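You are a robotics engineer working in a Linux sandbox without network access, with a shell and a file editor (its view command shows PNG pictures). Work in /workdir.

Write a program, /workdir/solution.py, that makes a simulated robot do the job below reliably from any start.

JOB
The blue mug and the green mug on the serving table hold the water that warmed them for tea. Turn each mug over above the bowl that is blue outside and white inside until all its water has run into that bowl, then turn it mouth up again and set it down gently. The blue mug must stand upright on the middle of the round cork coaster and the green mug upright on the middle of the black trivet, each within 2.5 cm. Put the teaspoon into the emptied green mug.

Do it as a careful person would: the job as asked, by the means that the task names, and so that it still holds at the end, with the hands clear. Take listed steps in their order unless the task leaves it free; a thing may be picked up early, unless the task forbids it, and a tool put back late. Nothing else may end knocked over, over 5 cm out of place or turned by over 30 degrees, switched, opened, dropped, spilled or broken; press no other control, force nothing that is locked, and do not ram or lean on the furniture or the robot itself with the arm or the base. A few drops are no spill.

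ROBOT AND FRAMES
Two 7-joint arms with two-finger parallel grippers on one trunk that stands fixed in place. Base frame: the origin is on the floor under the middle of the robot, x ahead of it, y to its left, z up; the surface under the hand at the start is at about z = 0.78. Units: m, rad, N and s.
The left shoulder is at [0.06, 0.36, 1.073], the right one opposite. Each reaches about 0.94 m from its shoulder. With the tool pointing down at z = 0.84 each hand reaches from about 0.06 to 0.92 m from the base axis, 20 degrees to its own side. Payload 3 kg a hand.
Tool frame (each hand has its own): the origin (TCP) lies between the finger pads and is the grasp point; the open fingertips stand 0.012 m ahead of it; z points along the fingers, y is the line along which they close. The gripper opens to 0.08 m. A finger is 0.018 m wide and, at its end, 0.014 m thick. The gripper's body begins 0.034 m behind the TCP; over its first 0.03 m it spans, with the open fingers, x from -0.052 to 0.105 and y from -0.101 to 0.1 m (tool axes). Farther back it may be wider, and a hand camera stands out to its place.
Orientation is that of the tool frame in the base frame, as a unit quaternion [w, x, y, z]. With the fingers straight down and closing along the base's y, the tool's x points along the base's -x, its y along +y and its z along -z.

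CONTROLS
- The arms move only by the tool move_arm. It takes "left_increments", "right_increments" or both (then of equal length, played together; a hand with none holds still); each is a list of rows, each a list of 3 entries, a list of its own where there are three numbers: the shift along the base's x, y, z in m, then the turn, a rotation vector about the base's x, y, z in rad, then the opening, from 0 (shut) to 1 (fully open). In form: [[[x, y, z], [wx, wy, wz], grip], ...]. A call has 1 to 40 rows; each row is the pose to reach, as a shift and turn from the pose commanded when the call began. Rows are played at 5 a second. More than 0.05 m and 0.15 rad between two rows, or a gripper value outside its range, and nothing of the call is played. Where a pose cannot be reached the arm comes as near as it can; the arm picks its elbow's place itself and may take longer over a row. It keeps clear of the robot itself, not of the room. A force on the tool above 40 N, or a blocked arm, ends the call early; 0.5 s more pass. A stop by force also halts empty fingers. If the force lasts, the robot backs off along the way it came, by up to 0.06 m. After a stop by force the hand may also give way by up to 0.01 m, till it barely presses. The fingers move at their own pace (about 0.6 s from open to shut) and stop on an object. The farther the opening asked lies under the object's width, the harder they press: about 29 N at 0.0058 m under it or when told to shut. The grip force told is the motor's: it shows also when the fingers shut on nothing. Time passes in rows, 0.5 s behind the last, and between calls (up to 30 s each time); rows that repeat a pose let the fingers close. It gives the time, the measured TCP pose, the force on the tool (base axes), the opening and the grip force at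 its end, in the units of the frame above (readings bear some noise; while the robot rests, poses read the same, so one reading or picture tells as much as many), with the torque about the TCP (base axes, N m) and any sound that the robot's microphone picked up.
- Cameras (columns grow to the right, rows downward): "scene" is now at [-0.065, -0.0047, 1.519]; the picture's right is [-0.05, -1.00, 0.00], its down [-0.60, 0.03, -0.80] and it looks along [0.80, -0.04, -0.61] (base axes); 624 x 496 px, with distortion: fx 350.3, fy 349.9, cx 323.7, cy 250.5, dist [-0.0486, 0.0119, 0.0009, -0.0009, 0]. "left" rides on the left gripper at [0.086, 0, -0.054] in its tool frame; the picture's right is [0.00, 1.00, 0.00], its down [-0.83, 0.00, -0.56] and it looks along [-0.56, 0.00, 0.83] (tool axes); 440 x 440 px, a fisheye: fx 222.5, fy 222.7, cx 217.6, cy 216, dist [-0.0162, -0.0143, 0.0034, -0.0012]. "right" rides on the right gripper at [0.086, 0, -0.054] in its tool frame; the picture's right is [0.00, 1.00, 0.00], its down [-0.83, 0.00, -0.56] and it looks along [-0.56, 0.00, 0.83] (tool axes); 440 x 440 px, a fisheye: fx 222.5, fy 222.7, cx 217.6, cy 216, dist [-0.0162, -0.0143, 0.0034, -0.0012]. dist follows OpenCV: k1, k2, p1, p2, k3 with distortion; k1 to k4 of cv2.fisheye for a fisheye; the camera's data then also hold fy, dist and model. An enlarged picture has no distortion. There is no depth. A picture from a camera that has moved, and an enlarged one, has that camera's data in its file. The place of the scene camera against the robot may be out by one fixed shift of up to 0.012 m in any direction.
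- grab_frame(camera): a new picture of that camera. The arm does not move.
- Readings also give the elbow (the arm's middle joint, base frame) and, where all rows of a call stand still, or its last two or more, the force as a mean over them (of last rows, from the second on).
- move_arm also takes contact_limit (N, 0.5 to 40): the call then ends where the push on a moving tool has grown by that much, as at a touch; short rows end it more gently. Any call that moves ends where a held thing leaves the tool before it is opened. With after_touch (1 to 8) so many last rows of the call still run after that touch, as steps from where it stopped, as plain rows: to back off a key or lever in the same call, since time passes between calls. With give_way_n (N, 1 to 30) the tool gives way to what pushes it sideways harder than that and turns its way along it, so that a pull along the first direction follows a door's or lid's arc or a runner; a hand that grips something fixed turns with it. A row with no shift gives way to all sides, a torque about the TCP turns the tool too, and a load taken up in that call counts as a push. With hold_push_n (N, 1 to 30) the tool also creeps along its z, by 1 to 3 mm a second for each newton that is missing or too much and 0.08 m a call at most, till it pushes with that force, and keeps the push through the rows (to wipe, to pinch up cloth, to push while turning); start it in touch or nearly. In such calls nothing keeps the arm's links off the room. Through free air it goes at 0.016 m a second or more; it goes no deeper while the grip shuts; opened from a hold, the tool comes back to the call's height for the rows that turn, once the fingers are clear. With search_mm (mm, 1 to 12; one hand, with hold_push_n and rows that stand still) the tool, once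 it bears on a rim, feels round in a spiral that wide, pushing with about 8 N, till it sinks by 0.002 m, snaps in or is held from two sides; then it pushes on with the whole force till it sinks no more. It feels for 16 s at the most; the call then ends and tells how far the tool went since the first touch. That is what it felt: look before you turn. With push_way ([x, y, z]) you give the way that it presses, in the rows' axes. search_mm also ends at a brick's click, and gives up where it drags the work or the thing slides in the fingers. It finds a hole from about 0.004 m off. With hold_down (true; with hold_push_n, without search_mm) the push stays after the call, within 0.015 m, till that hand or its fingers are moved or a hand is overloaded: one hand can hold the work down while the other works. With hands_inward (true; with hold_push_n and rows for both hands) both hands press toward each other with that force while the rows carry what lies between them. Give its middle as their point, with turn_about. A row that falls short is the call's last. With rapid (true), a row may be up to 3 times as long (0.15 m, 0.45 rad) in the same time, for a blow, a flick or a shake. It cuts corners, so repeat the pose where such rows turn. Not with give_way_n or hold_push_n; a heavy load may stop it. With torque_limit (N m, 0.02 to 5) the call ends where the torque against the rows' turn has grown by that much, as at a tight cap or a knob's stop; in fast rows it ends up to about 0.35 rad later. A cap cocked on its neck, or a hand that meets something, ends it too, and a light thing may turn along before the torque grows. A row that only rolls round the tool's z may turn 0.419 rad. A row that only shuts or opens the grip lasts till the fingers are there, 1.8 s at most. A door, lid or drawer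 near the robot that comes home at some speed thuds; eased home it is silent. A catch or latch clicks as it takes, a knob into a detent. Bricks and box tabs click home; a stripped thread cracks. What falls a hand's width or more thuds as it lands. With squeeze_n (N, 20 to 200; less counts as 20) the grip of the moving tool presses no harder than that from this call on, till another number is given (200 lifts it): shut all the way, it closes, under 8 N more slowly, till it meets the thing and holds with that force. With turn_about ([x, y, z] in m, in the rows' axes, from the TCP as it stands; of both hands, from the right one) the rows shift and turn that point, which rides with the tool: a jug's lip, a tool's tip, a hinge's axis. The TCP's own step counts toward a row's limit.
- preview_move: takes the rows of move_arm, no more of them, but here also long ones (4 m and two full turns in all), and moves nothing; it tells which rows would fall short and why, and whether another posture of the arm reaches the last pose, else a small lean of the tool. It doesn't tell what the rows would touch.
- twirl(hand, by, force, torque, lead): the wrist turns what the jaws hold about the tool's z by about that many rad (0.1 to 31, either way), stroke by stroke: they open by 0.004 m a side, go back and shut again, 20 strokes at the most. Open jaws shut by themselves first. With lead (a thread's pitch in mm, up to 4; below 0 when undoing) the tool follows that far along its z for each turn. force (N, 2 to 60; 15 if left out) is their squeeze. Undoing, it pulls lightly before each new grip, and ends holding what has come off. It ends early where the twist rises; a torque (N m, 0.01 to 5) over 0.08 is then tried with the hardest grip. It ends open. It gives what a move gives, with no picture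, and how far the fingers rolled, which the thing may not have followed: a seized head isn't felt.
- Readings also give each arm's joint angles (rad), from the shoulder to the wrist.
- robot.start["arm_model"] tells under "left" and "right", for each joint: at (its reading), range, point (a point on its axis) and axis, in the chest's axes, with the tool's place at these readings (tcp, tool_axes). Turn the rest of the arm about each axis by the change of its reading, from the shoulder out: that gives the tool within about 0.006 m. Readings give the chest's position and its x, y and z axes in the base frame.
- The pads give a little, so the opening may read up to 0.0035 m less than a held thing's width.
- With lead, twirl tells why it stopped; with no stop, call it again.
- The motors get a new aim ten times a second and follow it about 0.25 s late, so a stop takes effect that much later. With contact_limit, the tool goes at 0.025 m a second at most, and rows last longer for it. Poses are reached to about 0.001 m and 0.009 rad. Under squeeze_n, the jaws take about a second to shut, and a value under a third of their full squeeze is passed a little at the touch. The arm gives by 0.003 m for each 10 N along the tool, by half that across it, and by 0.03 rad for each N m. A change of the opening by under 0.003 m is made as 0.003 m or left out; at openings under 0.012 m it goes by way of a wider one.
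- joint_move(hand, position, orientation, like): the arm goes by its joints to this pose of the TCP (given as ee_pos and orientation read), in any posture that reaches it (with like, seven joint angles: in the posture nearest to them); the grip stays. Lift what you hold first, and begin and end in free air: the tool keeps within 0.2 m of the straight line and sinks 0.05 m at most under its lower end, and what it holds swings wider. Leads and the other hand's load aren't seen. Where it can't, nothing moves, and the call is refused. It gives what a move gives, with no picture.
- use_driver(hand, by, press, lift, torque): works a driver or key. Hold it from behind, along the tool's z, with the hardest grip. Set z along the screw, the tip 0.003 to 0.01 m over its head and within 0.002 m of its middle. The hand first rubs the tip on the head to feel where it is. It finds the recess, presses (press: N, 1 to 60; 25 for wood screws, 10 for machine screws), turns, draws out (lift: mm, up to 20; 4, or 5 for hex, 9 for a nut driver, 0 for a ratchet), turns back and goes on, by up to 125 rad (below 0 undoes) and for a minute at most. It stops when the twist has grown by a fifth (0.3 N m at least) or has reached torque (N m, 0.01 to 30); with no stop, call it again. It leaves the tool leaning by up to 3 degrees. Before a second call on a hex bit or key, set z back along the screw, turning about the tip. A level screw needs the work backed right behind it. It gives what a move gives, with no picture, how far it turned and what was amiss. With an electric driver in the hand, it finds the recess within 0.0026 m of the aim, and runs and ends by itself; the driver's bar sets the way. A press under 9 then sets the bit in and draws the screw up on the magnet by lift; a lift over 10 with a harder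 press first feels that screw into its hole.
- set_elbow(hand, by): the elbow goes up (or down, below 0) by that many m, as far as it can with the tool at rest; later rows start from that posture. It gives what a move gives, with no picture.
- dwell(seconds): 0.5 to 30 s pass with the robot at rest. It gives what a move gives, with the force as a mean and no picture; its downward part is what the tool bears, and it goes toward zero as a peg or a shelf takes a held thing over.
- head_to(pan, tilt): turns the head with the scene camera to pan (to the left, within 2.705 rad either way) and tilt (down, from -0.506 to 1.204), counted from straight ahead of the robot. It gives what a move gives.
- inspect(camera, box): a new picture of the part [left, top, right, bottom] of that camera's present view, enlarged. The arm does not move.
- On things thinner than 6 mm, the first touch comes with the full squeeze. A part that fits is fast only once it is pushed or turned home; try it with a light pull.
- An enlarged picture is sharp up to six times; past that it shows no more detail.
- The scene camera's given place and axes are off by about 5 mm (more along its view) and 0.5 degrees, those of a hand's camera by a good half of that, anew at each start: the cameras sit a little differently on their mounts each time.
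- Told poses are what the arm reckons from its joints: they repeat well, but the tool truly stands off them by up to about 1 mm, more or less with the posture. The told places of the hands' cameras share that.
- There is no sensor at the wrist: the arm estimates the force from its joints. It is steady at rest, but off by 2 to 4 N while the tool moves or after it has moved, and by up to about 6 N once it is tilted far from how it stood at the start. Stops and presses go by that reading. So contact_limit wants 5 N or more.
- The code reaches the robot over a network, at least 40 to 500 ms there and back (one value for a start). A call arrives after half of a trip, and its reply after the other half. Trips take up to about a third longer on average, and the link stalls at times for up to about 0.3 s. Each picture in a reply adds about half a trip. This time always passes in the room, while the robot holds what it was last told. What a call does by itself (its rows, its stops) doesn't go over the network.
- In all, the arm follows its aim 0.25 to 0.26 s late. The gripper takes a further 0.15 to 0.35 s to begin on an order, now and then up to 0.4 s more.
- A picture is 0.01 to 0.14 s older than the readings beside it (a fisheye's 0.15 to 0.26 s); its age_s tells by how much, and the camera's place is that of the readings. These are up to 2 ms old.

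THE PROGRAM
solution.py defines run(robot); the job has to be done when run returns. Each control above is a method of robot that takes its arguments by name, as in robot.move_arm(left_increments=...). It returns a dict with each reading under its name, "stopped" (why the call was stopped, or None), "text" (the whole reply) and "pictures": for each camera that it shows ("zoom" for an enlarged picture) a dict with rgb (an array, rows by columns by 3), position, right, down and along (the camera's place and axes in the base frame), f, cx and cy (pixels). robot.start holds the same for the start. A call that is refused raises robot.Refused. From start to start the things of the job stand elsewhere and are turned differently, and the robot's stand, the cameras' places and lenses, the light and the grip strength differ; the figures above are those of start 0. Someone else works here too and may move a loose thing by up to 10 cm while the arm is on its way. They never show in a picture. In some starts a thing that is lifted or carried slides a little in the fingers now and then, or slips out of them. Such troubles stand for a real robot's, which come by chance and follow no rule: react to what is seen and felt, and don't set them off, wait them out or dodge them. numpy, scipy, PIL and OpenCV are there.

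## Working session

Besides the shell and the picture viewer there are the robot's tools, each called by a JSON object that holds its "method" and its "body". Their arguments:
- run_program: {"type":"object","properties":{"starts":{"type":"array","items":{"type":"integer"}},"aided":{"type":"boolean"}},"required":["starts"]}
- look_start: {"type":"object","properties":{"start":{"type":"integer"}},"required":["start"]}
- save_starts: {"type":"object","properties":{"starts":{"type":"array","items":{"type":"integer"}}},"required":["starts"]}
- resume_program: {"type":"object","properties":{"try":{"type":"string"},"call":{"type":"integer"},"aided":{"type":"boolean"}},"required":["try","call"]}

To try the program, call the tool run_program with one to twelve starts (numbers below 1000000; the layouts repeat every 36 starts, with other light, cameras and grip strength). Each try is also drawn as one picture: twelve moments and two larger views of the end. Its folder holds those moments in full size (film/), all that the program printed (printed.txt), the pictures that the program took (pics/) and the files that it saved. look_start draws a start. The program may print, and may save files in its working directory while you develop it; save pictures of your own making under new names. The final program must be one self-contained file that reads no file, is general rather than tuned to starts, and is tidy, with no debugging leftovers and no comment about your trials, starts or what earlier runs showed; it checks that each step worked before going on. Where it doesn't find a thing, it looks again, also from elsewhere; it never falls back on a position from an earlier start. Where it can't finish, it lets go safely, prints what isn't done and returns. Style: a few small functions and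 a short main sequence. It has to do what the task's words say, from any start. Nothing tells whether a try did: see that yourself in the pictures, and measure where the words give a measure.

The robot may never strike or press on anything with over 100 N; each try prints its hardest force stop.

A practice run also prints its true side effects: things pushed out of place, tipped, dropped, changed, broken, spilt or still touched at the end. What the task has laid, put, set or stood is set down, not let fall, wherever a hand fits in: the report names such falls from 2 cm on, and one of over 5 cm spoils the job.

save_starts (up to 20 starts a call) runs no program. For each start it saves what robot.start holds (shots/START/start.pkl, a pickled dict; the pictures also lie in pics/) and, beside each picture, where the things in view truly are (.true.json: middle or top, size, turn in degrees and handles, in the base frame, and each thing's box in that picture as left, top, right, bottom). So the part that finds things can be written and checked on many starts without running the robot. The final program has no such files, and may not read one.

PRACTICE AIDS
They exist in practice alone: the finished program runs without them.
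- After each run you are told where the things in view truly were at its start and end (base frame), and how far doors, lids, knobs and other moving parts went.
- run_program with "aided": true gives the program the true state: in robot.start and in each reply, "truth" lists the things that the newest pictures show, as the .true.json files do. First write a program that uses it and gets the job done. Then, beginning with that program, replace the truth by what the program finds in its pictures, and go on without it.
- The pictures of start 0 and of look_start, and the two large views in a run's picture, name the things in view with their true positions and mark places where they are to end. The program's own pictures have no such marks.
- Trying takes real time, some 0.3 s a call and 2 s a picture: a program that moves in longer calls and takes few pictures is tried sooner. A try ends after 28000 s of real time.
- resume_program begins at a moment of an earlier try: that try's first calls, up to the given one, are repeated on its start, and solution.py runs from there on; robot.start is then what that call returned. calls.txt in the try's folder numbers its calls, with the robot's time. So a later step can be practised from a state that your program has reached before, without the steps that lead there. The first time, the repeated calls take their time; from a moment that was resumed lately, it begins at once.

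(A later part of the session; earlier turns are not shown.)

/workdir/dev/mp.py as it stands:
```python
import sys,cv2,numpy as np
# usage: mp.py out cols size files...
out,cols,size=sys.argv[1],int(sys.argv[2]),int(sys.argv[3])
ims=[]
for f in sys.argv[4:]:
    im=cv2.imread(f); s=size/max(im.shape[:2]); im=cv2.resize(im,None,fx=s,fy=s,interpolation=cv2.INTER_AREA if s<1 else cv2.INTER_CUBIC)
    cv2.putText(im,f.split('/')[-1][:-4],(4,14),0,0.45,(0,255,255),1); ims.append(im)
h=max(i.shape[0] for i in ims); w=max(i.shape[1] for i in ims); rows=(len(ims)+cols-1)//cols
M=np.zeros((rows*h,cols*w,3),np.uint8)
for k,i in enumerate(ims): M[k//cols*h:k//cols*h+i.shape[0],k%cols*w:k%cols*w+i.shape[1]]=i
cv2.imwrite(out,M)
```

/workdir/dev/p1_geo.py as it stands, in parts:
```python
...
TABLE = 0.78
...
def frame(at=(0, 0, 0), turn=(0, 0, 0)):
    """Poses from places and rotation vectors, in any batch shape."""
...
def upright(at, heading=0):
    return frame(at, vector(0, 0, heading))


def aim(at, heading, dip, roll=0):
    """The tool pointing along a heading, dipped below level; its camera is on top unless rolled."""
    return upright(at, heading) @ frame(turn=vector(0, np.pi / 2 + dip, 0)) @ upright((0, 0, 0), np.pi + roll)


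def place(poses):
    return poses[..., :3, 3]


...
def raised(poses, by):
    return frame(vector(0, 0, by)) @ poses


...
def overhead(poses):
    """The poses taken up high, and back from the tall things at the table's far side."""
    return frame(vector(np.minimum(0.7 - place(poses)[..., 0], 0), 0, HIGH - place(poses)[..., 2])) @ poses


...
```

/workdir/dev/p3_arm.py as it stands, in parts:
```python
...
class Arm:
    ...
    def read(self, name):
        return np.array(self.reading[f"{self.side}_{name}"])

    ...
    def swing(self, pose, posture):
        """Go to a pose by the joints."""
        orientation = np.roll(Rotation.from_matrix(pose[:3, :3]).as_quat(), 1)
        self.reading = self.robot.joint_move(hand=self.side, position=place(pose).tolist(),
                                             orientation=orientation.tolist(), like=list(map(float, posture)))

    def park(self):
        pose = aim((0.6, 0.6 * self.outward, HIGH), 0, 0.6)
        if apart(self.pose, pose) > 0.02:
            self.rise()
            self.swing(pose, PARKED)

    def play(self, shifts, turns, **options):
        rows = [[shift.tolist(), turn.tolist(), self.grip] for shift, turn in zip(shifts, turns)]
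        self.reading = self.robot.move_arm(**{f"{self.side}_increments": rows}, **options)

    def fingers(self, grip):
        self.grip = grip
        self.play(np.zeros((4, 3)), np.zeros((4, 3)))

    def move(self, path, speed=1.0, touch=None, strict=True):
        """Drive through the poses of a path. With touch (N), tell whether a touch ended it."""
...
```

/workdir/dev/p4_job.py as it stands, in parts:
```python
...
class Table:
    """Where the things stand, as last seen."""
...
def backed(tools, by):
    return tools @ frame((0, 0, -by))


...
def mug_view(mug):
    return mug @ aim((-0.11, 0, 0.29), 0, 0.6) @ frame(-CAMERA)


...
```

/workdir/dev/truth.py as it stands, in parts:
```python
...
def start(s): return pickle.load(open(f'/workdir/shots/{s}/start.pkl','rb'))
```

{"method": "run_program", "body": {"starts": [0], "aided": true}}

```text
start 0: the program ran to its end; ended at 258 s after 112 calls; force stops 0; side effects: none; picture: runs/009_start0/film.png
truly, at the start (base frame, m): mug middle [0.823, 0.312, 0.827], turned 180.0 degrees; slop bowl middle [0.804, -0.01, 0.814], turned 93.0 degrees; coaster top [0.62, 0.394, 0.786], turned 99.0 degrees; mug middle [0.705, -0.154, 0.827], turned 180.0 degrees; trivet top [0.641, -0.318, 0.798], turned 79.0 degrees; teaspoon middle [0.599, 0.06, 0.787], turned -52.0 degrees; trivet middle [0.641, -0.318, 0.789], turned 79.0 degrees; coaster middle [0.62, 0.394, 0.783], turned 99.0 degrees; tea bag middle [0.833, -0.172, 0.784]; tea bag middle [0.834, -0.234, 0.784]; tumbler middle [0.91, -0.205, 0.826], turned -90.0 degrees
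truly, at the end (base frame, m): mug middle [0.6, 0.384, 0.833], turned -149.0 degrees; slop bowl middle [0.804, -0.01, 0.814], turned 93.0 degrees; coaster top [0.62, 0.394, 0.786], turned 99.0 degrees; mug middle [0.625, -0.307, 0.845], turned 158.0 degrees; trivet top [0.641, -0.318, 0.798], turned 79.0 degrees; teaspoon middle [0.635, -0.301, 0.865], turned -87.0 degrees; coaster middle [0.62, 0.394, 0.783], turned 99.0 degrees; sponge middle [0.875, -0.65, 0.796]; trivet middle [0.641, -0.318, 0.789], turned 79.0 degrees
truly, parts that move: kettle switch turns from 0 (shut) to 14 (open) degrees: 0 at the start, 0 to 0 on the way, 0 at the end; kettle lid turns from 0 (shut) to 82 (open) degrees: -0 at the start, -0 to -0 on the way, -0 at the end; left serving table drawer slides from 0 (shut) to 340 (open) mm: 0 at the start, 0 to 0 on the way, 0 at the end; middle serving table drawer slides from 0 (shut) to 340 (open) mm: 0 at the start, 0 to 0 on the way, 0 at the end
0.013  1.242 -0.985 -2.061  0.246]
   #83 208s move_ r 6 [ 0.535 -0.273  1.08 ] [-0.06 -0.4   0.26  2.64 -1.46  0.39 -1.26] F [ 1.1 -0.1  2.2] op 0.0358 0.1  
   #84 211s joint r 0 [0.55  0.133 1.079] [ 0.19  0.78  1.07  1.28 -0.95  1.62 -1.02] F [3.7 3.  0.5] op 0.0358 0.1  
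   #85 214s move_ r 8 [0.55  0.132 0.918] [ 0.19  0.92  0.96  1.46 -1.06  1.37 -0.88] F [0.4 1.9 2.8] op 0.0358 0.0  
 #86 find teaspoon 0.74 [0.6   0.056 0.78 ] h -52 err [ 1. -4.] yaw -52.0 tilt 0
  look teaspoon off 8.9 heading -52.0
   #87 217s move_ r 7 [0.563 0.104 0.843] [ 0.15  0.99  0.9   1.54 -1.14  1.25 -0.84] F [0.4 1.3 1.3] op 0.0358 0.1  
 #88 find teaspoon 0.73 [0.6   0.056 0.78 ] h -52 err [ 1. -4.] yaw -52.0 tilt 0
  look teaspoon off 0.0 heading -52.0
   #89 219s move_ r 5 [0.569 0.095 0.805] [ 0.16  1.04  0.85  1.53 -1.17  1.2  -0.83] F [ 0.4  1.2 -0.3] op 0.0358 0.0  
   #91 222s move_ r 6 [0.573 0.091 0.795] [ 0.14  1.07  0.86  1.52 -1.2   1.2  -0.83] F [1.4 1.1 3.7] op 0.0358 0.0  
   #92 224s move_ r 4 [0.573 0.091 0.795] [ 0.14  1.07  0.86  1.52 -1.2   1.2  -0.83] F [1.5 1.2 3.6] op 0.0075 28.9  
   #93 227s move_ r 11 [0.573 0.091 0.945] [ 0.07  0.84  1.    1.54 -1.03  1.36 -0.94] F [0.4 2.1 1.1] op 0.0074 28.6  
 plan room 0.35 cost 0.02 [-0.001 -1.512  0.172]
   #95 233s move_ r 20 [ 0.649 -0.423  1.041] [-1.44  1.33  1.54  1.77 -0.26  1.31 -1.52] F [2.6 1.1 0.5] op 0.0074 28.9  
 #96 find green mug 0.32 [ 0.636 -0.334  0.798] h 0 err [ -5.4 -20.1] yaw 158.0 tilt 0
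  look green mug off 22.8 heading -38.7
   #97 236s move_ r 6 [ 0.636 -0.325  1.042] [-1.41  1.3   1.56  1.98 -0.26  1.08 -1.43] F [1.3 1.4 2.1] op 0.0074 28.3  
   #99 241s move_ r 15 [ 0.635 -0.324  0.931] [-1.37  1.4   1.38  1.99 -0.35  0.99 -1.54] F [0.7 3.1 2.1] op 0.0074 28.7  
   #100 243s move_ r 6 [ 0.636 -0.325  0.92 ] [-1.36  1.4   1.36  1.98 -0.36  0.99 -1.56] F [2. 2. 3.] op 0.0074 29.4  
   #102 246s move_ r 4 [ 0.636 -0.325  0.92 ] [-1.36  1.4   1.36  1.98 -0.36  0.99 -1.56] F [2.1 2.1 3.3] op 0.0365 0.0  
   #103 248s move_ r 7 [ 0.639 -0.378  0.949] [-1.42  1.37  1.41  1.91 -0.32  1.12 -1.58] F [2.4 2.6 1.2] op 0.0365 0.1  
   #104 250s move_ r 5 [ 0.64  -0.377  1.029] [-1.44  1.32  1.53  1.89 -0.27  1.19 -1.49] F [2.4 4.7 1.1] op 0.0365 0.1  
   #106 252s move_ r 4 [ 0.639 -0.377  1.079] [-1.45  1.27  1.6   1.86 -0.22  1.24 -1.45] F [3.4 4.6 0.7] op 0.0365 0.0  
   #107 255s joint r 0 [ 0.6  -0.6   1.08] [-1.79  0.4   1.17  2.11 -1.97 -0.29 -1.85] F [3.8 0.5 1.1] op 0.0365 0.1
```

```bash
cd /workdir; sed -n '36,125p' runs/009_start0/printed.txt | cut -c1-190; python3 dev/mp.py dev/v.png 5 300 $(ls runs/009_start0/pics/*_left.png | tail -n +6) $(ls runs/009_start0/pics/*_right.png | tail -n +6)
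```

```text
 #19 held [-37.108   2.095  88.309] dip 23.9 mug [0.829 0.309 0.879] err [-7.2 -0.6] yaw -180.0 tilt 10 [[0.872, 0.986], [0.78, 0.875]]
   #20 48s move_ l 17 [0.728 0.015 0.955] [-0.14  1.06  1.12  1.65 -2.15  1.56 -1.1 ] F [-0.5  0.5 -1.9] op 0.0138 28.6  
 plan room 0.35 cost -0.24 [-0.688  0.804 -0.398  1.256  2.759  0.788  2.7    0.002]
   #21 53s joint l 0 [0.728 0.013 0.955] [-0.06  0.94  0.98  1.63 -2.02  1.47 -1.06] F [ 1.1  1.2 -2.2] op 0.0138 29.0  
   #22 55s joint l 0 [0.728 0.013 0.954] [ 0.15  0.78  0.66  1.61 -1.82  1.28 -1.  ] F [0.5 1.2 0.4] op 0.0138 28.6  
   #23 58s move_ l 4 [0.746 0.019 0.955] [ 0.09  0.76  0.64  1.65 -1.92  1.11 -1.02] F [-0.7  0.6 -1.1] op 0.0138 28.9  
   #24 60s move_ l 8 [0.745 0.04  0.965] [ 0.08  0.68  0.58  1.73 -1.98  1.02 -1.36] F [ 1.   0.5 -1.7] op 0.0138 29.2  
 #25 held [-41.317   1.766  86.419] dip 21.2 mug [0.804 0.073 0.896] err [-2.7 15.2] yaw -172.0 tilt 20 [[0.881, 1.001], [0.78, 0.875]]
 #25 find bowl 0.59 [ 0.804 -0.014  0.78 ] h 0 err [ 0.2 -4.1] yaw 93.0 tilt 0
  look bowl off 16.8 heading 0.0
   #26 63s move_ l 8 [0.746 0.02  0.955] [ 0.09  0.76  0.65  1.65 -1.92  1.12 -1.03] F [ 0.   1.2 -2.1] op 0.0138 29.5  
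 plan room 0.34 cost -0.27 [ 0.042  0.85  -0.481  3.     2.75   0.043  2.685  0.   ]
   #27 68s move_ l 3 [0.731 0.006 0.954] [ 0.14  0.76  0.64  1.66 -1.92  1.19 -0.98] F [ 1.2  0.7 -1.7] op 0.0138 28.3  
   #28 70s move_ l 8 [0.728 0.026 0.966] [ 0.11  0.66  0.59  1.76 -1.96  1.08 -1.34] F [ 1.4 -0.2 -2.3] op 0.0138 28.7  
 #29 held [-41.063   1.625  86.541] dip 21.3 mug [0.788 0.059 0.898] err [-2.1 15.6] yaw -171.0 tilt 21 [[0.884, 1.002], [0.78, 0.875]]
 #29 find bowl 0.53 [ 0.804 -0.013  0.78 ] h 0 err [ 0.1 -3.1] yaw 93.0 tilt 0
  look bowl off 1.0 heading 0.0
   #30 76s move_ l 23 [0.752 0.037 0.962] [ 0.13  0.64  0.45  1.75 -2.2   0.84 -2.44] F [-0.3  0.7 -0.6] op 0.0138 29.2  
   #31 81s move_ l 22 [ 0.731 -0.005  0.974] [ 0.35  0.59  0.25  1.81 -2.52  0.89 -3.28] F [ 0.5  0.  -0.2] op 0.0138 29.3  
   #33 90s move_ l 27 [0.73  0.006 0.954] [ 0.15  0.75  0.63  1.66 -1.93  1.19 -0.97] F [ 0.7  1.5 -0.8] op 0.0138 28.6  
 plan room 0.35 cost 0.05 [-0.004  0.497]
   #34 94s move_ l 10 [0.623 0.218 0.965] [-0.14  0.23  0.61  2.32 -1.86  1.06 -0.69] F [ 0.7 -0.3 -0.7] op 0.0138 29.4  
 #35 held [-43.095   3.503  85.547] dip 20.0 mug [0.679 0.249 0.894] err [ 1.9 -1.3] yaw -148.0 tilt 1 [[0.892, 0.99], [0.78, 0.875]]
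 #35 find coaster 0.64 [0.618 0.393 0.78 ] h 0 err [-1.8 -1. ] yaw 99.0 tilt 0
  look coaster off 12.5 heading 0.0
   #36 98s move_ l 15 [0.56  0.361 0.867] [-0.3   0.29  0.48  2.59 -2.31  1.11 -0.33] F [-0.2  0.6 -0.1] op 0.0138 28.9  
 #37 held [-43.183   3.184  85.503] dip 19.9 mug [0.618 0.393 0.798] err [ 2.6 -0.1] yaw -149.0 tilt 1 [[0.796, 0.893], [0.78, 0.875]]
   #38 101s move_ l 12 [0.56  0.361 0.857] [-0.3   0.32  0.48  2.59 -2.33  1.12 -0.32] F [-0.1 -0.5  1.4] op 0.0138 29.1 STOP stopped in row 9 (left hand): the force on the tool changed by a
 #39 held [-42.779   2.885  85.705] dip 20.2 mug [0.618 0.393 0.787] err [2.3 0.1] yaw -149.0 tilt 1 [[0.785, 0.882], [0.78, 0.875]]
   #40 103s move_ l 4 [0.56  0.361 0.856] [-0.3   0.32  0.48  2.59 -2.33  1.13 -0.32] F [0.4 0.2 2.3] op 0.0478 0.1  
   #41 106s move_ l 7 [0.513 0.332 0.876] [-0.25  0.18  0.55  2.72 -2.2   1.12 -0.3 ] F [1.3 0.6 1.9] op 0.0478 0.1  
   #42 108s move_ l 6 [0.52  0.333 0.974] [-0.32 -0.22  0.45  2.68 -1.86  0.5  -0.74] F [1.4 0.5 2. ] op 0.0478 0.2  
 #43 find blue mug 0.86 [0.618 0.394 0.786] h 0 err [2.4 0.5] yaw -149.0 tilt 0
  look blue mug off 1.9 heading 30.3
   #44 110s move_ l 6 [0.52  0.333 1.08 ] [-0.28 -0.5   0.37  2.71 -1.35  0.38 -1.29] F [0.8 1.1 0.6] op 0.0478 0.0  
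   #45 114s joint l 0 [0.6   0.601 1.08 ] [-1.79  0.42  1.18  2.09 -2.06 -0.29 -1.76] F [-0.5 -0.3  0.4] op 0.0478 0.0  
   #46 115s move_ r 4 [ 0.6  -0.6   1.08] [-1.79  0.41  1.18  2.09 -2.04 -0.29 -1.78] F [ 3.5 -0.2  1.3] op 0.048 0.1  
 plan room 0.34 cost -0.19 [ 0.614  0.628 -0.947  0.459  1.894  2.777  0.719  2.623  0.   ]
   #47 124s joint r 0 [ 0.622 -0.149  1.079] [-1.25  0.56  1.72  2.31 -1.9   0.74 -1.4 ] F [ 2.7 -0.4  0.2] op 0.048 0.1  
   #48 126s move_ r 6 [ 0.622 -0.15   0.969] [-0.96  0.64  1.38  2.33 -2.22  0.8  -1.15] F [ 1.8  1.9 -0.6] op 0.048 0.1  
 #49 find green mug 0.89 [ 0.724 -0.155  0.78 ] h 0 err [ 1.4 -1.5] yaw 180.0 tilt 0
  look green mug off 12.7 heading -0.1
   #50 129s move_ r 7 [ 0.618 -0.155  0.879] [-0.79  0.8   1.16  2.31 -2.4   0.88 -1.06] F [1.6 0.6 1.1] op 0.048 0.0  
 #51 find green mug 0.88 [ 0.724 -0.156  0.78 ] h 0 err [ 0.7 -2.2] yaw 180.0 tilt 0
  look green mug off 1.4 heading -1.1
   #52 131s move_ r 5 [ 0.658 -0.155  0.851] [-0.7   0.91  1.07  2.17 -2.45  0.89 -1.09] F [ 3.2  1.3 -0.3] op 0.048 0.0  
 #53 find green mug 0.75 [ 0.724 -0.157  0.78 ] h 0 err [ 1.4 -2.9] yaw 180.0 tilt 0
  look green mug off 1.0 heading -1.5
   #54 134s move_ r 4 [ 0.658 -0.155  0.85 ] [-0.7   0.91  1.07  2.17 -2.45  0.89 -1.08] F [3.2 3.1 2.8] op 0.0139 29.0  
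   #55 135s move_ r 5 [ 0.658 -0.155  0.87 ] [-0.73  0.88  1.11  2.18 -2.4   0.88 -1.12] F [ 4.1  0.9 -2.1] op 0.0138 29.3  
   #56 138s move_ r 8 [ 0.659 -0.155  0.96 ] [-0.86  0.71  1.28  2.21 -2.18  0.79 -1.23] F [ 1.6 -0.1 -3.5] op 0.0138 29.0  
 #57 held [-31.53    1.401  90.57 ] dip 27.8 mug [ 0.714 -0.158  0.882] err [-6.3 -0.9] yaw 178.0 tilt 7 [[0.786, 0.881], [0.878, 0.987]]
   #58 141s move_ r 10 [ 0.731 -0.022  0.955] [-0.13  0.99  1.06  1.64 -2.03  1.47 -1.1 ] F [ 2.7  0.6 -2.9] op 0.0138 28.5  
 plan room 0.36 cost -0.24 [ 0.668 -1.     0.527  1.254  2.758  0.602  2.7    0.   ]
   #59 146s joint r 0 [ 0.731 -0.021  0.955] [-0.04  0.87  0.9   1.63 -1.9   1.36 -1.06] F [ 2.2  0.2 -1.2] op 0.0138 29.2  
   #60 148s joint r 0 [ 0.731 -0.021  0.956] [ 0.17  0.74  0.6   1.61 -1.72  1.2  -1.03] F [ 1.9  0.5 -1.9] op 0.0138 28.8  
   #61 149s move_ r 3 [ 0.735 -0.019  0.955] [ 0.2   0.78  0.59  1.56 -1.69  1.26 -1.04] F [ 0.4  0.9 -2.7] op 0.0138 29.3  
   #62 151s move_ r 9 [ 0.73  -0.042  0.963] [ 0.16  0.68  0.56  1.69 -1.76  1.16 -1.39] F [ 1.8  2.2 -2.5] op 0.0138 28.8  
 #63 held [-47.05    2.085  83.566] dip 17.6 mug [ 0.771 -0.087  0.889] err [-12.5 -15.4] yaw 159.0 tilt 22 [[0.786, 0.881], [0.869, 1.001]]
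 #63 find bowl 0.52 [ 0.804 -0.011  0.78 ] h 0 err [ 0.1 -1.1] yaw 93.0 tilt 0
  look bowl off 1.9 heading 0.0
   #64 154s move_ r 9 [ 0.736 -0.02   0.955] [ 0.21  0.77  0.57  1.56 -1.68  1.24 -1.04] F [ 2.9  0.6 -1.3] op 0.0138 28.7  
 plan room 0.36 cost -0.26 [-0.088 -0.577  0.516  1.923  3.127 -0.036  2.372  0.001]
   #65 160s move_ r 8 [0.744 0.044 0.955] [ 0.23  0.78  0.53  1.59 -2.09  0.99 -0.97] F [ 4.8 -0.2 -2.3] op 0.0138 28.7  
   #66 163s move_ r 9 [0.747 0.053 0.968] [ 0.19  0.78  0.57  1.58 -2.15  0.93 -0.55] F [ 4.8  1.  -2.6] op 0.0138 28.9  
 #67 held [-48.424   1.303  82.778] dip 16.7 mug [0.814 0.068 0.901] err [ 2.6 18.7] yaw 168.0 tilt 24 [[0.786, 0.881], [0.885, 1.006]]
 #67 find bowl 0.57 [ 0.804 -0.012  0.78 ] h 0 err [ 0.5 -2. ] yaw 93.0 tilt 0
  look bowl off 0.9 heading 0.0
   #68 169s move_ r 23 [0.75  0.023 0.958] [-0.13  0.84  0.82  1.66 -2.42  0.74  0.76] F [ 4.8  2.1 -2.4] op 0.0138 28.7  
   #69 174s move_ r 22 [ 0.752 -0.03   0.975] [-0.52  1.06  1.16  1.72 -2.47  0.54  1.64] F [ 3.6  2.4 -1.2] op 0.0138 29.1  
   #71 183s move_ r 27 [0.744 0.043 0.956] [ 0.24  0.77  0.51  1.59 -2.09  0.98 -0.96] F [ 4.5  1.4 -1.1] op 0.0138 28.8  
 plan room 0.35 cost 0.05 [-0.004 -0.465]
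   #72 186s move_ r 10 [ 0.586 -0.129  0.965] [ 0.11  0.22  0.54  2.36 -1.93  1.12 -0.61] F [ 3.9 -1.  -2.4] op 0.0138 29.0  
 #73 held [-45.376   1.319  84.487] dip 18.8 mug [ 0.649 -0.156  0.897] err [ 2.1 -1.8] yaw 158.0 tilt 3 [[0.786, 0.881], [0.893, 0.995]]
 #73 find trivet 0.60 [ 0.642 -0.316  0.78 ] h 0 err [1.1 2.2] yaw 79.0 tilt 0
  look trivet off 6.9 heading 0.0
   #74 190s move_ r 14 [ 0.582 -0.289  0.88 ] [-0.05  0.28  0.35  2.53 -2.34  1.04 -0.34] F [ 1.   1.5 -3.3] op 0.0138 29.0  
 #75 held [-46.689   1.331  83.769] dip 17.9 mug [ 0.64  -0.316  0.809] err [-0.4 -0.5] yaw 157.0 tilt 1 [[0.786, 0.881], [0.809, 0.905]]
   #76 193s move_ r 12 [ 0.583 -0.29   0.869] [-0.05  0.31  0.34  2.52 -2.36  1.07 -0.32] F [ 1.8  0.2 -2.8] op 0.0138 29.2 STOP stopped in row 8 (right hand): the force on the tool changed 
 #77 held [-47.035   1.278  83.575] dip 17.7 mug [ 0.642 -0.315  0.798] err [-1.2 -1.2] yaw 158.0 tilt 0 [[0.786, 0.881], [0.798, 0.894]]
   #78 196s move_ r 4 [ 0.582 -0.29   0.869] [-0.05  0.31  0.34  2.52 -2.36  1.07 -0.32] F [4.4 1.1 0.9] op 0.0478 0.0  
   #79 198s move_ r 7 [ 0.529 -0.268  0.888] [ 0.    0.17  0.4   2.67 -2.24  1.08 -0.31] F [2.8 0.8 0.7] op 0.0478 0.0  
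   #80 200s move_ r 6 [ 0.536 -0.273  0.987] [-0.08 -0.18  0.31  2.62 -1.88  0.48 -0.81] F [1.6 0.  1.2] op 0.0478 0.0  
 #81 find green mug 0.96 [ 0.642 -0.316  0.798] h 0 err [ 0.7 -2. ] yaw 158.0 tilt 0
  look green mug off 1.2 heading -23.0
   #82 202s move_ r 4 [ 0.536 -0.272  0.986] [-0.08 -0.18  0.31  2.62 -1.88  0.48 -0.8 ] F [1.6 0.1 1.1] op 0.0358 0.1  
 plan room 0.31 cost 0.01 [ 0.013  1.242 -0.985 -2.061  0.246]
   #83 208s move_ r 6 [ 0.535 -0.273  1.08 ] [-0.06 -0.4   0.26  2.64 -1.46  0.39 -1.26] F [ 1.1 -0.1  2.2] op 0.0358 0.1  
   #84 211s joint r 0 [0.55  0.133 1.079] [ 0.19  0.78  1.07  1.28 -0.95  1.62 -1.02] F [3.7 3.  0.5] op 0.0358 0.1  
   #85 214s move_ r 8 [0.55  0.132 0.918] [ 0.19  0.92  0.96  1.46 -1.06  1.37 -0.88] F [0.4 1.9 2.8] op 0.0358 0.0  
```

View /workdir/runs/009_start0/film.png

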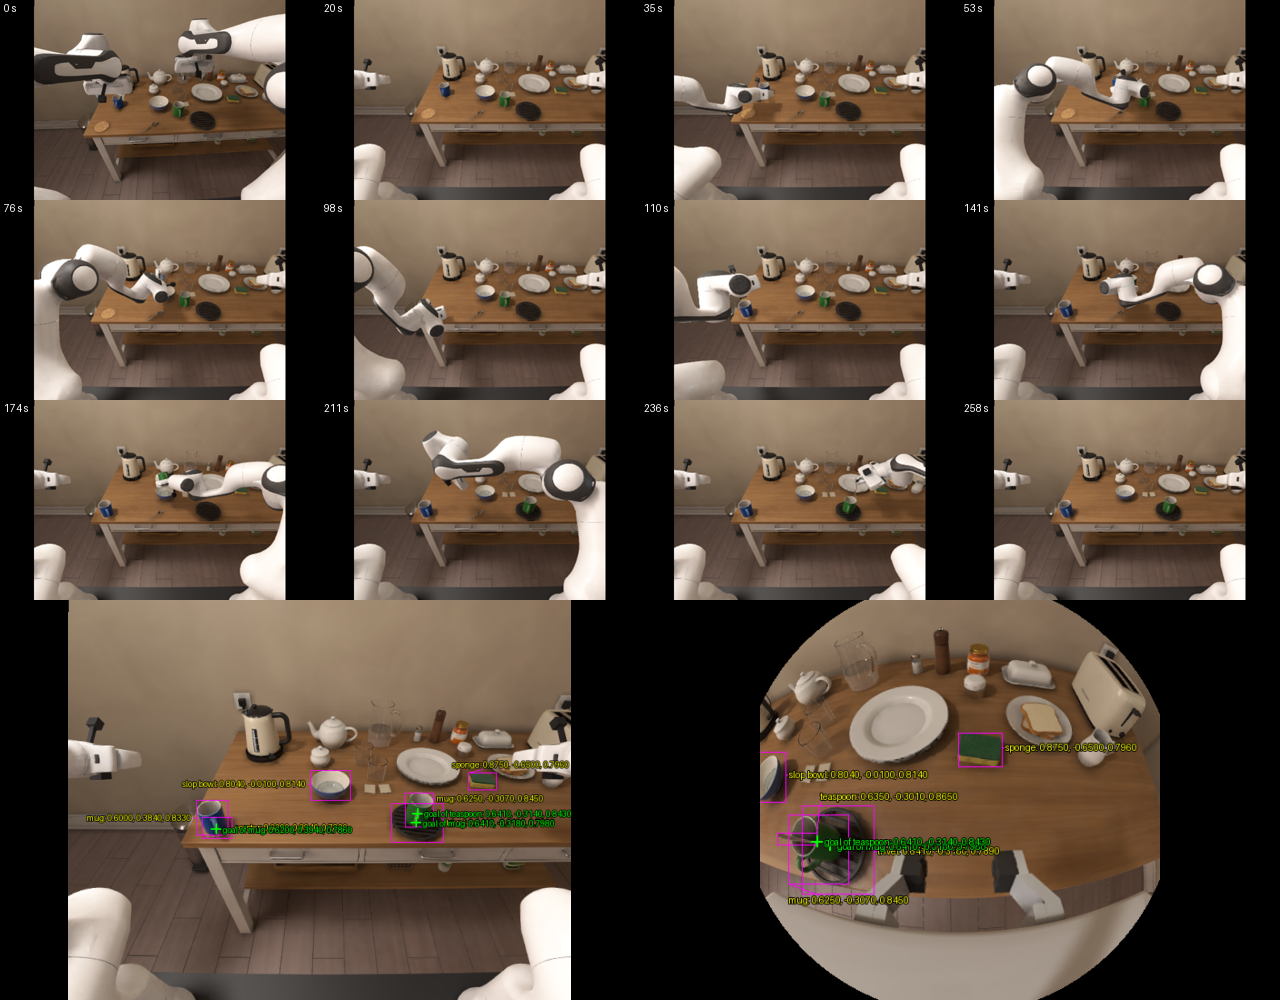

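View /workdir/dev/v.png

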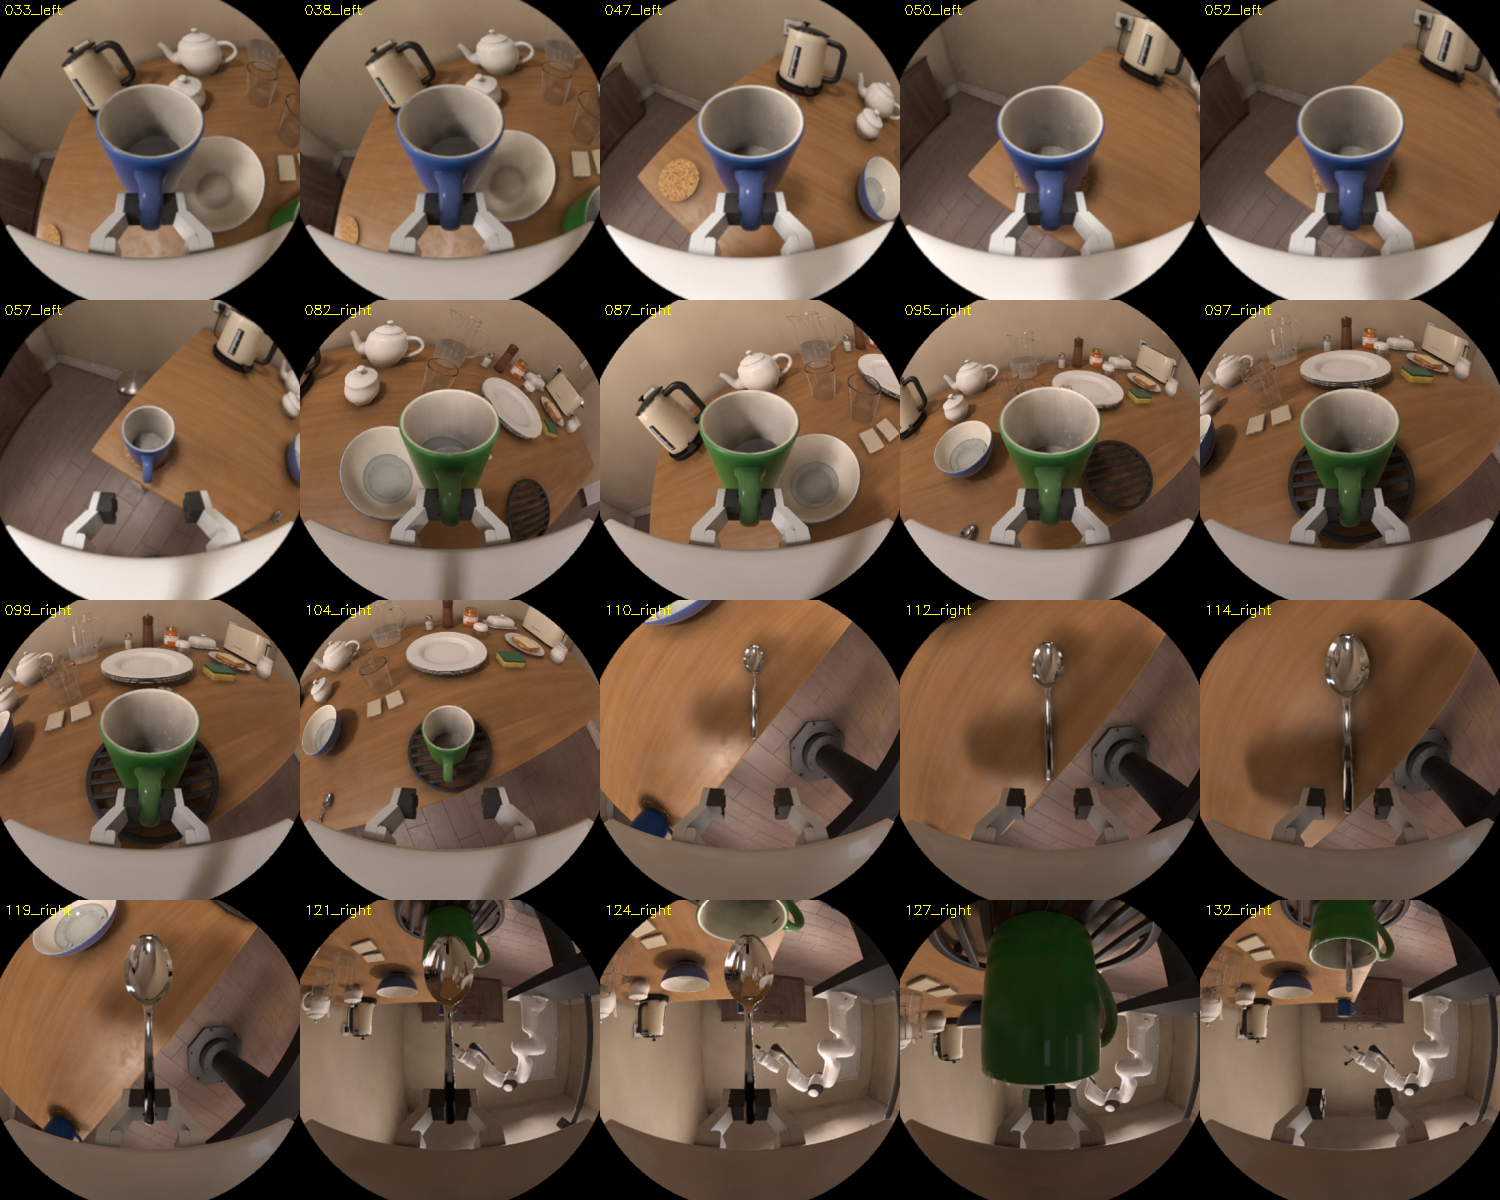

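```bash
cd /workdir; sed -n '24,36p' runs/009_start0/printed.txt | cut -c1-190; cd dev; cat > e4.py <<'E'

def run(robot):
    np.set_printoptions(precision=3, suppress=True, linewidth=220)
    T = Table(robot); arm = T.left
    def truth():
        r = robot.grab_frame(camera="left")
        m = [t for t in r["truth"] if t["name"] == "mug"]
        return min(m, key=lambda t: norm(np.array(t["centre"]) - place(arm.pose)))
    def pose(t):
        y = np.radians(t["yaw"]); return upright((t["centre"][0] - .018 * np.cos(y), t["centre"][1] - .018 * np.sin(y), TABLE), y + np.pi)
    T.right.park()
    mug = pose(max([t for t in robot.start["truth"] if t["name"] == "mug"], key=lambda t: t["centre"][1]))
    arm.fingers(0.6); arm.swing(overhead(mug_view(mug)), [-1.4, 0.79, 1.55, 2.17, -1.98, 0.56, -1.74]); arm.move([mug_view(mug)])
    for r, z, dip, sq in VARIANTS:
        g = mug @ aim((-r / 1e3, 0, z / 1e3), 0, np.radians(dip))
        arm.move([backed(g, 0.04), g], 0.6)
        arm.grip = 0; arm.play(np.zeros((6, 3)), np.zeros((6, 3)), **({"squeeze_n": sq} if sq else {}))
        f0 = arm.read("wrist_force")[2]; p0 = place(arm.pose)
        arm.move([raised(g, 0.04)], 0.4); t1 = truth()["tilt"]; f1 = arm.read("wrist_force")[2]
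        arm.move([raised(g, 0.08), raised(g, 0.04), raised(g, 0.08), raised(g, 0.04)], 0.8); t = truth()
        print(r, z, dip, sq, "tcp", (p0 - place(mug)) * 1e3, "op", arm.read("opening"), arm.read("gripper_force"), "dF %.1f" % (f1 - f0), "tilt", t1, t["tilt"], t["foot_top_z"])
        g2 = g @ frame(turn=(0, np.radians(t["tilt"]), 0))
        arm.move([raised(g2, 0.008)], 0.5); arm.move([raised(g2, -0.004)], 0.1, touch=6)
        arm.fingers(0.6); arm.move([backed(arm.pose, 0.04)], 0.6); mug = pose(truth())
VARIANTS = [(66, 69, 35, 0), (64, 71, 35, 0), (62, 67, 35, 0), (68, 71, 35, 0), (59, 76, 35, 0), (56, 80, 35, 0), (56, 80, 45, 0), (56, 77, 45, 0), (55, 79, 20, 0), (66, 69, 35, 80)]
E
cat p1_geo.py p2_vision.py p3_arm.py p4_job.py e4.py > ../solution.py
```

```text
   #10 32s move_ l 6 [0.742 0.323 0.969] [-1.09  0.87  1.21  2.01 -2.3   0.52 -1.5 ] F [0.6 0.1 1.4] op 0.048 0.1  
 #11 find blue mug 0.93 [0.842 0.311 0.78 ] h 0 err [ 1.3 -0.7] yaw 180.0 tilt 0
  look blue mug off 17.1 heading 0.1
   #12 34s move_ l 8 [0.735 0.311 0.878] [-1.01  1.04  1.11  2.   -2.55  0.61 -1.36] F [-0.6  0.8  1.2] op 0.048 0.0  
 #13 find blue mug 0.97 [0.842 0.311 0.78 ] h 0 err [ 1.4 -1. ] yaw 180.0 tilt 0
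  look blue mug off 0.3 heading 0.0
   #14 36s move_ l 5 [0.776 0.311 0.85 ] [-0.9   1.16  1.05  1.82 -2.56  0.58 -1.41] F [ 1.  -0.4  0. ] op 0.048 0.0  
 #15 find blue mug 0.94 [0.842 0.311 0.78 ] h 0 err [ 1.1 -1.1] yaw 180.0 tilt 0
  look blue mug off 0.5 heading 0.4
   #16 39s move_ l 4 [0.776 0.311 0.85 ] [-0.9   1.15  1.05  1.82 -2.56  0.58 -1.41] F [ 1.2 -0.7  0. ] op 0.0139 29.0  
   #17 41s move_ l 5 [0.777 0.311 0.869] [-0.91  1.11  1.06  1.83 -2.51  0.57 -1.42] F [ 0.8  0.8 -2.8] op 0.0138 28.9  
   #18 43s move_ l 8 [0.776 0.311 0.96 ] [-0.98  0.94  1.15  1.89 -2.28  0.53 -1.54] F [ 0.1 -0.3 -3.2] op 0.0138 29.7  
 #19 held [-37.108   2.095  88.309] dip 23.9 mug [0.829 0.309 0.879] err [-7.2 -0.6] yaw -180.0 tilt 10 [[0.872, 0.986], [0.78, 0.875]]
```

{"method": "run_program", "body": {"starts": [0,8,15], "aided": true}}

```text
start 0: the program crashed; ended at 79 s after 45 calls; force stops 0; side effects: mug is still touched; picture: runs/010_start0/film.png
truly, at the start (base frame, m): mug middle [0.823, 0.312, 0.827], turned 180.0 degrees; slop bowl middle [0.804, -0.01, 0.814], turned 93.0 degrees; coaster top [0.62, 0.394, 0.786], turned 99.0 degrees; mug middle [0.705, -0.154, 0.827], turned 180.0 degrees; trivet top [0.641, -0.318, 0.798], turned 79.0 degrees; teaspoon middle [0.599, 0.06, 0.787], turned -52.0 degrees; trivet middle [0.641, -0.318, 0.789], turned 79.0 degrees; coaster middle [0.62, 0.394, 0.783], turned 99.0 degrees; tea bag middle [0.833, -0.172, 0.784]; tea bag middle [0.834, -0.234, 0.784]; tumbler middle [0.91, -0.205, 0.826], turned -90.0 degrees
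truly, at the end (base frame, m): mug middle [0.818, 0.31, 0.834], turned -180.0 degrees; slop bowl middle [0.804, -0.01, 0.814], turned 93.0 degrees; coaster top [0.62, 0.394, 0.786], turned 99.0 degrees; mug middle [0.705, -0.154, 0.827], turned 180.0 degrees; trivet top [0.641, -0.318, 0.798], turned 79.0 degrees; teaspoon middle [0.599, 0.06, 0.787], turned -52.0 degrees; coaster middle [0.62, 0.394, 0.783], turned 99.0 degrees; left serving table drawer middle [0.764, 0.146, 0.662], slid to 0.0 (shut 0.0, open 0.34); kettle switch middle [1.024, 0.252, 0.818], turned to 0.0 degrees (shut 0.0, open 14.0); kettle middle [1.12, 0.276, 0.894], turned -90.0 degrees; kettle base middle [1.12, 0.308, 0.791], turned -90.0 degrees; sugar bowl lid middle [1.02, 0.035, 0.856], turned -90.0 degrees; kettle lid middle [1.121, 0.304, 0.995], turned to -0.0 degrees (shut 0.0, open 82.0); sugar bowl middle [1.02, 0.035, 0.812], turned -90.0 degrees; sponge middle [0.875, -0.65, 0.796]; trivet middle [0.641, -0.318, 0.789], turned 79.0 degrees
truly, parts that move: kettle switch turns from 0 (shut) to 14 (open) degrees: 0 at the start, 0 to 0 on the way, 0 at the end; kettle lid turns from 0 (shut) to 82 (open) degrees: -0 at the start, -0 to -0 on the way, -0 at the end; left serving table drawer slides from 0 (shut) to 340 (open) mm: 0 at the start, 0 to 0 on the way, 0 at the end
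66 69 35 0 tcp [-66.2  -0.2  68.9] op 0.0138 28.3 dF -4.4 tilt 4 8 [0.807, 0.917]
64 71 35 0 tcp [-64.1   0.1  70.8] op 0.0138 29.2 dF -2.7 tilt 0 1 [0.818, 0.916]
62 67 35 0 tcp [-62.    0.1  67.6] op 0.0139 28.6 dF -3.0 tilt 0 0 [0.819, 0.914]
68 71 35 0 tcp [-67.5  -0.1  70.7] op 0.0139 29.1 dF -3.4 tilt 9 12 [0.799, 0.917]
Traceback (most recent call last):
  File "solution.py", line 854, in run
    arm.move([raised(g2, 0.008)], 0.5); arm.move([raised(g2, -0.004)], 0.1, touch=6)
                                        ~~~~~~~~^^^^^^^^^^^^^^^^^^^^^^^^^^^^^^^^^^^^
  File "solution.py", line 541, in move
    raise Trouble(f"the {self.side} arm falls short")
<run_path>.Trouble: the left arm falls short

start 8: the program crashed; ended at 78 s after 44 calls; force stops 0; side effects: mug is still touched; picture: runs/010_start8/film.png
truly, at the start (base frame, m): mug middle [0.868, 0.318, 0.827], turned 180.0 degrees; slop bowl middle [0.836, 0.085, 0.814], turned -35.0 degrees; coaster top [0.626, 0.327, 0.786], turned 26.0 degrees; mug middle [0.666, -0.091, 0.827], turned 180.0 degrees; trivet top [0.641, -0.301, 0.798], turned -5.0 degrees; teaspoon middle [0.593, 0.049, 0.787], turned 95.0 degrees; trivet middle [0.641, -0.301, 0.789], turned -5.0 degrees; coaster middle [0.626, 0.327, 0.783], turned 26.0 degrees
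truly, at the end (base frame, m): mug middle [0.864, 0.317, 0.841], turned 179.0 degrees; slop bowl middle [0.836, 0.085, 0.814], turned -35.0 degrees; coaster top [0.626, 0.327, 0.786], turned 26.0 degrees; mug middle [0.666, -0.091, 0.827], turned 180.0 degrees; trivet top [0.641, -0.301, 0.798], turned -5.0 degrees; teaspoon middle [0.593, 0.049, 0.787], turned 95.0 degrees; coaster middle [0.626, 0.327, 0.783], turned 26.0 degrees; kettle switch middle [1.024, 0.302, 0.818], turned to 0.0 degrees (shut 0.0, open 14.0); left serving table drawer middle [0.764, 0.196, 0.662], slid to 0.0 (shut 0.0, open 0.34); kettle middle [1.12, 0.326, 0.894], turned -90.0 degrees; sugar bowl lid middle [1.02, 0.085, 0.856], turned -90.0 degrees; sugar bowl middle [1.02, 0.085, 0.812], turned -90.0 degrees; kettle base middle [1.12, 0.358, 0.791], turned -90.0 degrees; kettle lid middle [1.121, 0.354, 0.995], turned to -0.0 degrees (shut 0.0, open 82.0); sponge middle [0.875, -0.6, 0.796]; trivet middle [0.641, -0.301, 0.789], turned -5.0 degrees
truly, parts that move: kettle switch turns from 0 (shut) to 14 (open) degrees: 0 at the start, 0 to 0 on the way, 0 at the end; kettle lid turns from 0 (shut) to 82 (open) degrees: -0 at the start, -0 to -0 on the way, -0 at the end; left serving table drawer slides from 0 (shut) to 340 (open) mm: 0 at the start, 0 to 0 on the way, 0 at the end
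66 69 35 0 tcp [-65.6   0.4  69.3] op 0.0139 33.8 dF -4.4 tilt 2 5 [0.811, 0.915]
64 71 35 0 tcp [-65.1   0.1  71.4] op 0.0139 33.6 dF -5.4 tilt 3 6 [0.81, 0.916]
62 67 35 0 tcp [-61.9  -0.2  66.8] op 0.0139 33.5 dF -4.6 tilt 0 0 [0.82, 0.916]
68 71 35 0 tcp [-67.8   0.4  71. ] op 0.0139 34.4 dF -6.0 tilt 19 19 [0.789, 0.916]
Traceback (most recent call last):
  File "solution.py", line 854, in run
    arm.move([raised(g2, 0.008)], 0.5); arm.move([raised(g2, -0.004)], 0.1, touch=6)
    ~~~~~~~~^^^^^^^^^^^^^^^^^^^^^^^^^^
  File "solution.py", line 541, in move
    raise Trouble(f"the {self.side} arm falls short")
<run_path>.Trouble: the left arm falls short

start 15: the program crashed; ended at 160 s after 99 calls; force stops 0; side effects: mug is still touched; picture: runs/010_start15/film.png
truly, at the start (base frame, m): mug middle [0.815, 0.256, 0.827], turned 180.0 degrees; slop bowl middle [0.907, 0.102, 0.814], turned 80.0 degrees; coaster top [0.668, 0.44, 0.786], turned -20.0 degrees; mug middle [0.69, -0.179, 0.827], turned 180.0 degrees; trivet top [0.706, -0.523, 0.798], turned 28.0 degrees; teaspoon middle [0.687, 0.057, 0.787], turned -95.0 degrees; trivet middle [0.706, -0.523, 0.789], turned 28.0 degrees
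truly, at the end (base frame, m): mug middle [0.804, 0.255, 0.852], turned 180.0 degrees; slop bowl middle [0.907, 0.102, 0.814], turned 80.0 degrees; coaster top [0.668, 0.44, 0.786], turned -20.0 degrees; mug middle [0.69, -0.179, 0.827], turned 180.0 degrees; trivet top [0.706, -0.523, 0.798], turned 28.0 degrees; teaspoon middle [0.687, 0.057, 0.787], turned -95.0 degrees; coaster middle [0.668, 0.44, 0.783], turned -20.0 degrees; left serving table drawer middle [0.814, 0.146, 0.662], slid to 0.0 (shut 0.0, open 0.34); kettle switch middle [1.074, 0.252, 0.818], turned to 0.0 degrees (shut 0.0, open 14.0); trivet middle [0.706, -0.523, 0.789], turned 28.0 degrees; sugar bowl lid middle [1.07, 0.035, 0.856], turned -90.0 degrees; sugar bowl middle [1.07, 0.035, 0.812], turned -90.0 degrees; kettle middle [1.17, 0.276, 0.894], turned -90.0 degrees; kettle lid middle [1.171, 0.304, 0.995], turned to -0.0 degrees (shut 0.0, open 82.0); kettle base middle [1.17, 0.308, 0.791], turned -90.0 degrees; sponge middle [0.925, -0.65, 0.796]
truly, parts that move: left serving table drawer slides from 0 (shut) to 340 (open) mm: 0 at the start, 0 to 0 on the way, 0 at the end; kettle switch turns from 0 (shut) to 14 (open) degrees: 0 at the start, 0 to 0 on the way, 0 at the end; kettle lid turns from 0 (shut) to 82 (open) degrees: -0 at the start, -0 to -0 on the way, -0 at the end
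66 69 35 0 tcp [-65.4   0.2  69.4] op 0.0138 29.7 dF -5.3 tilt 1 0 [0.819, 0.914]
64 71 35 0 tcp [-64.3   0.   70.3] op 0.0138 30.4 dF -3.1 tilt 1 0 [0.82, 0.915]
62 67 35 0 tcp [-61.7  -0.5  66.5] op 0.0138 30.2 dF -2.3 tilt 0 0 [0.821, 0.916]
68 71 35 0 tcp [-68.2   0.4  71.5] op 0.0138 29.7 dF -3.4 tilt 5 8 [0.806, 0.916]
59 76 35 0 tcp [-59.1  -0.1  75.3] op 0.014 29.8 dF -4.2 tilt 0 0 [0.82, 0.916]
56 80 35 0 tcp [-56.1  -0.1  79.4] op 0.014 30.1 dF -4.4 tilt 36 35 [0.781, 0.926]
56 80 45 0 tcp [-56.   -0.2  79.5] op 0.0138 30.0 dF -4.6 tilt 25 25 [0.788, 0.924]
56 77 45 0 tcp [-56.3   0.8  77.3] op 0.014 30.5 dF -3.5 tilt 4 4 [0.816, 0.919]
55 79 20 0 tcp [-55.2  -0.1  79.3] op 0.014 29.9 dF -4.2 tilt 33 33 [0.782, 0.924]
Traceback (most recent call last):
  File "solution.py", line 854, in run
    arm.move([raised(g2, 0.008)], 0.5); arm.move([raised(g2, -0.004)], 0.1, touch=6)
    ~~~~~~~~^^^^^^^^^^^^^^^^^^^^^^^^^^
  File "solution.py", line 541, in move
    raise Trouble(f"the {self.side} arm falls short")
<run_path>.Trouble: the left arm falls short
```

```bash
cd /workdir/dev; python3 - <<'E'
s=open('e4.py').read()
s=s[:s.index('VARIANTS = [')]+'VARIANTS = [(62, 67, 35, 20), (60, 66, 35, 20), (58, 65, 35, 20), (60, 70, 35, 20), (58, 73, 35, 20), (57, 69, 35, 20), (62, 63, 35, 20), (60, 62, 35, 20), (64, 65, 35, 20), (64, 60, 35, 20), (57, 71, 55, 20), (60, 68, 55, 20), (55, 74, 55, 20), (62, 64, 25, 20), (62, 67, 35, 80)]\n'
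s=s.replace("g2 = g @ frame(turn=(0, np.radians(t[\"tilt\"]), 0))","g2 = g").replace("raised(g2, 0.008)], 0.5)","raised(g2, 0.016)], 0.5)").replace("0.1, touch=6)","0.1, touch=12)").replace("raised(g2, -0.004)","raised(g2, 0.0)").replace("raised(g, 0.08), raised(g, 0.04)], 0.8","raised(g, 0.08), raised(g, 0.04)], 1.4")
open('e4.py','w').write(s)
E
cat p1_geo.py p2_vision.py p3_arm.py p4_job.py e4.py > ../solution.py
```

```text
(no output)
```

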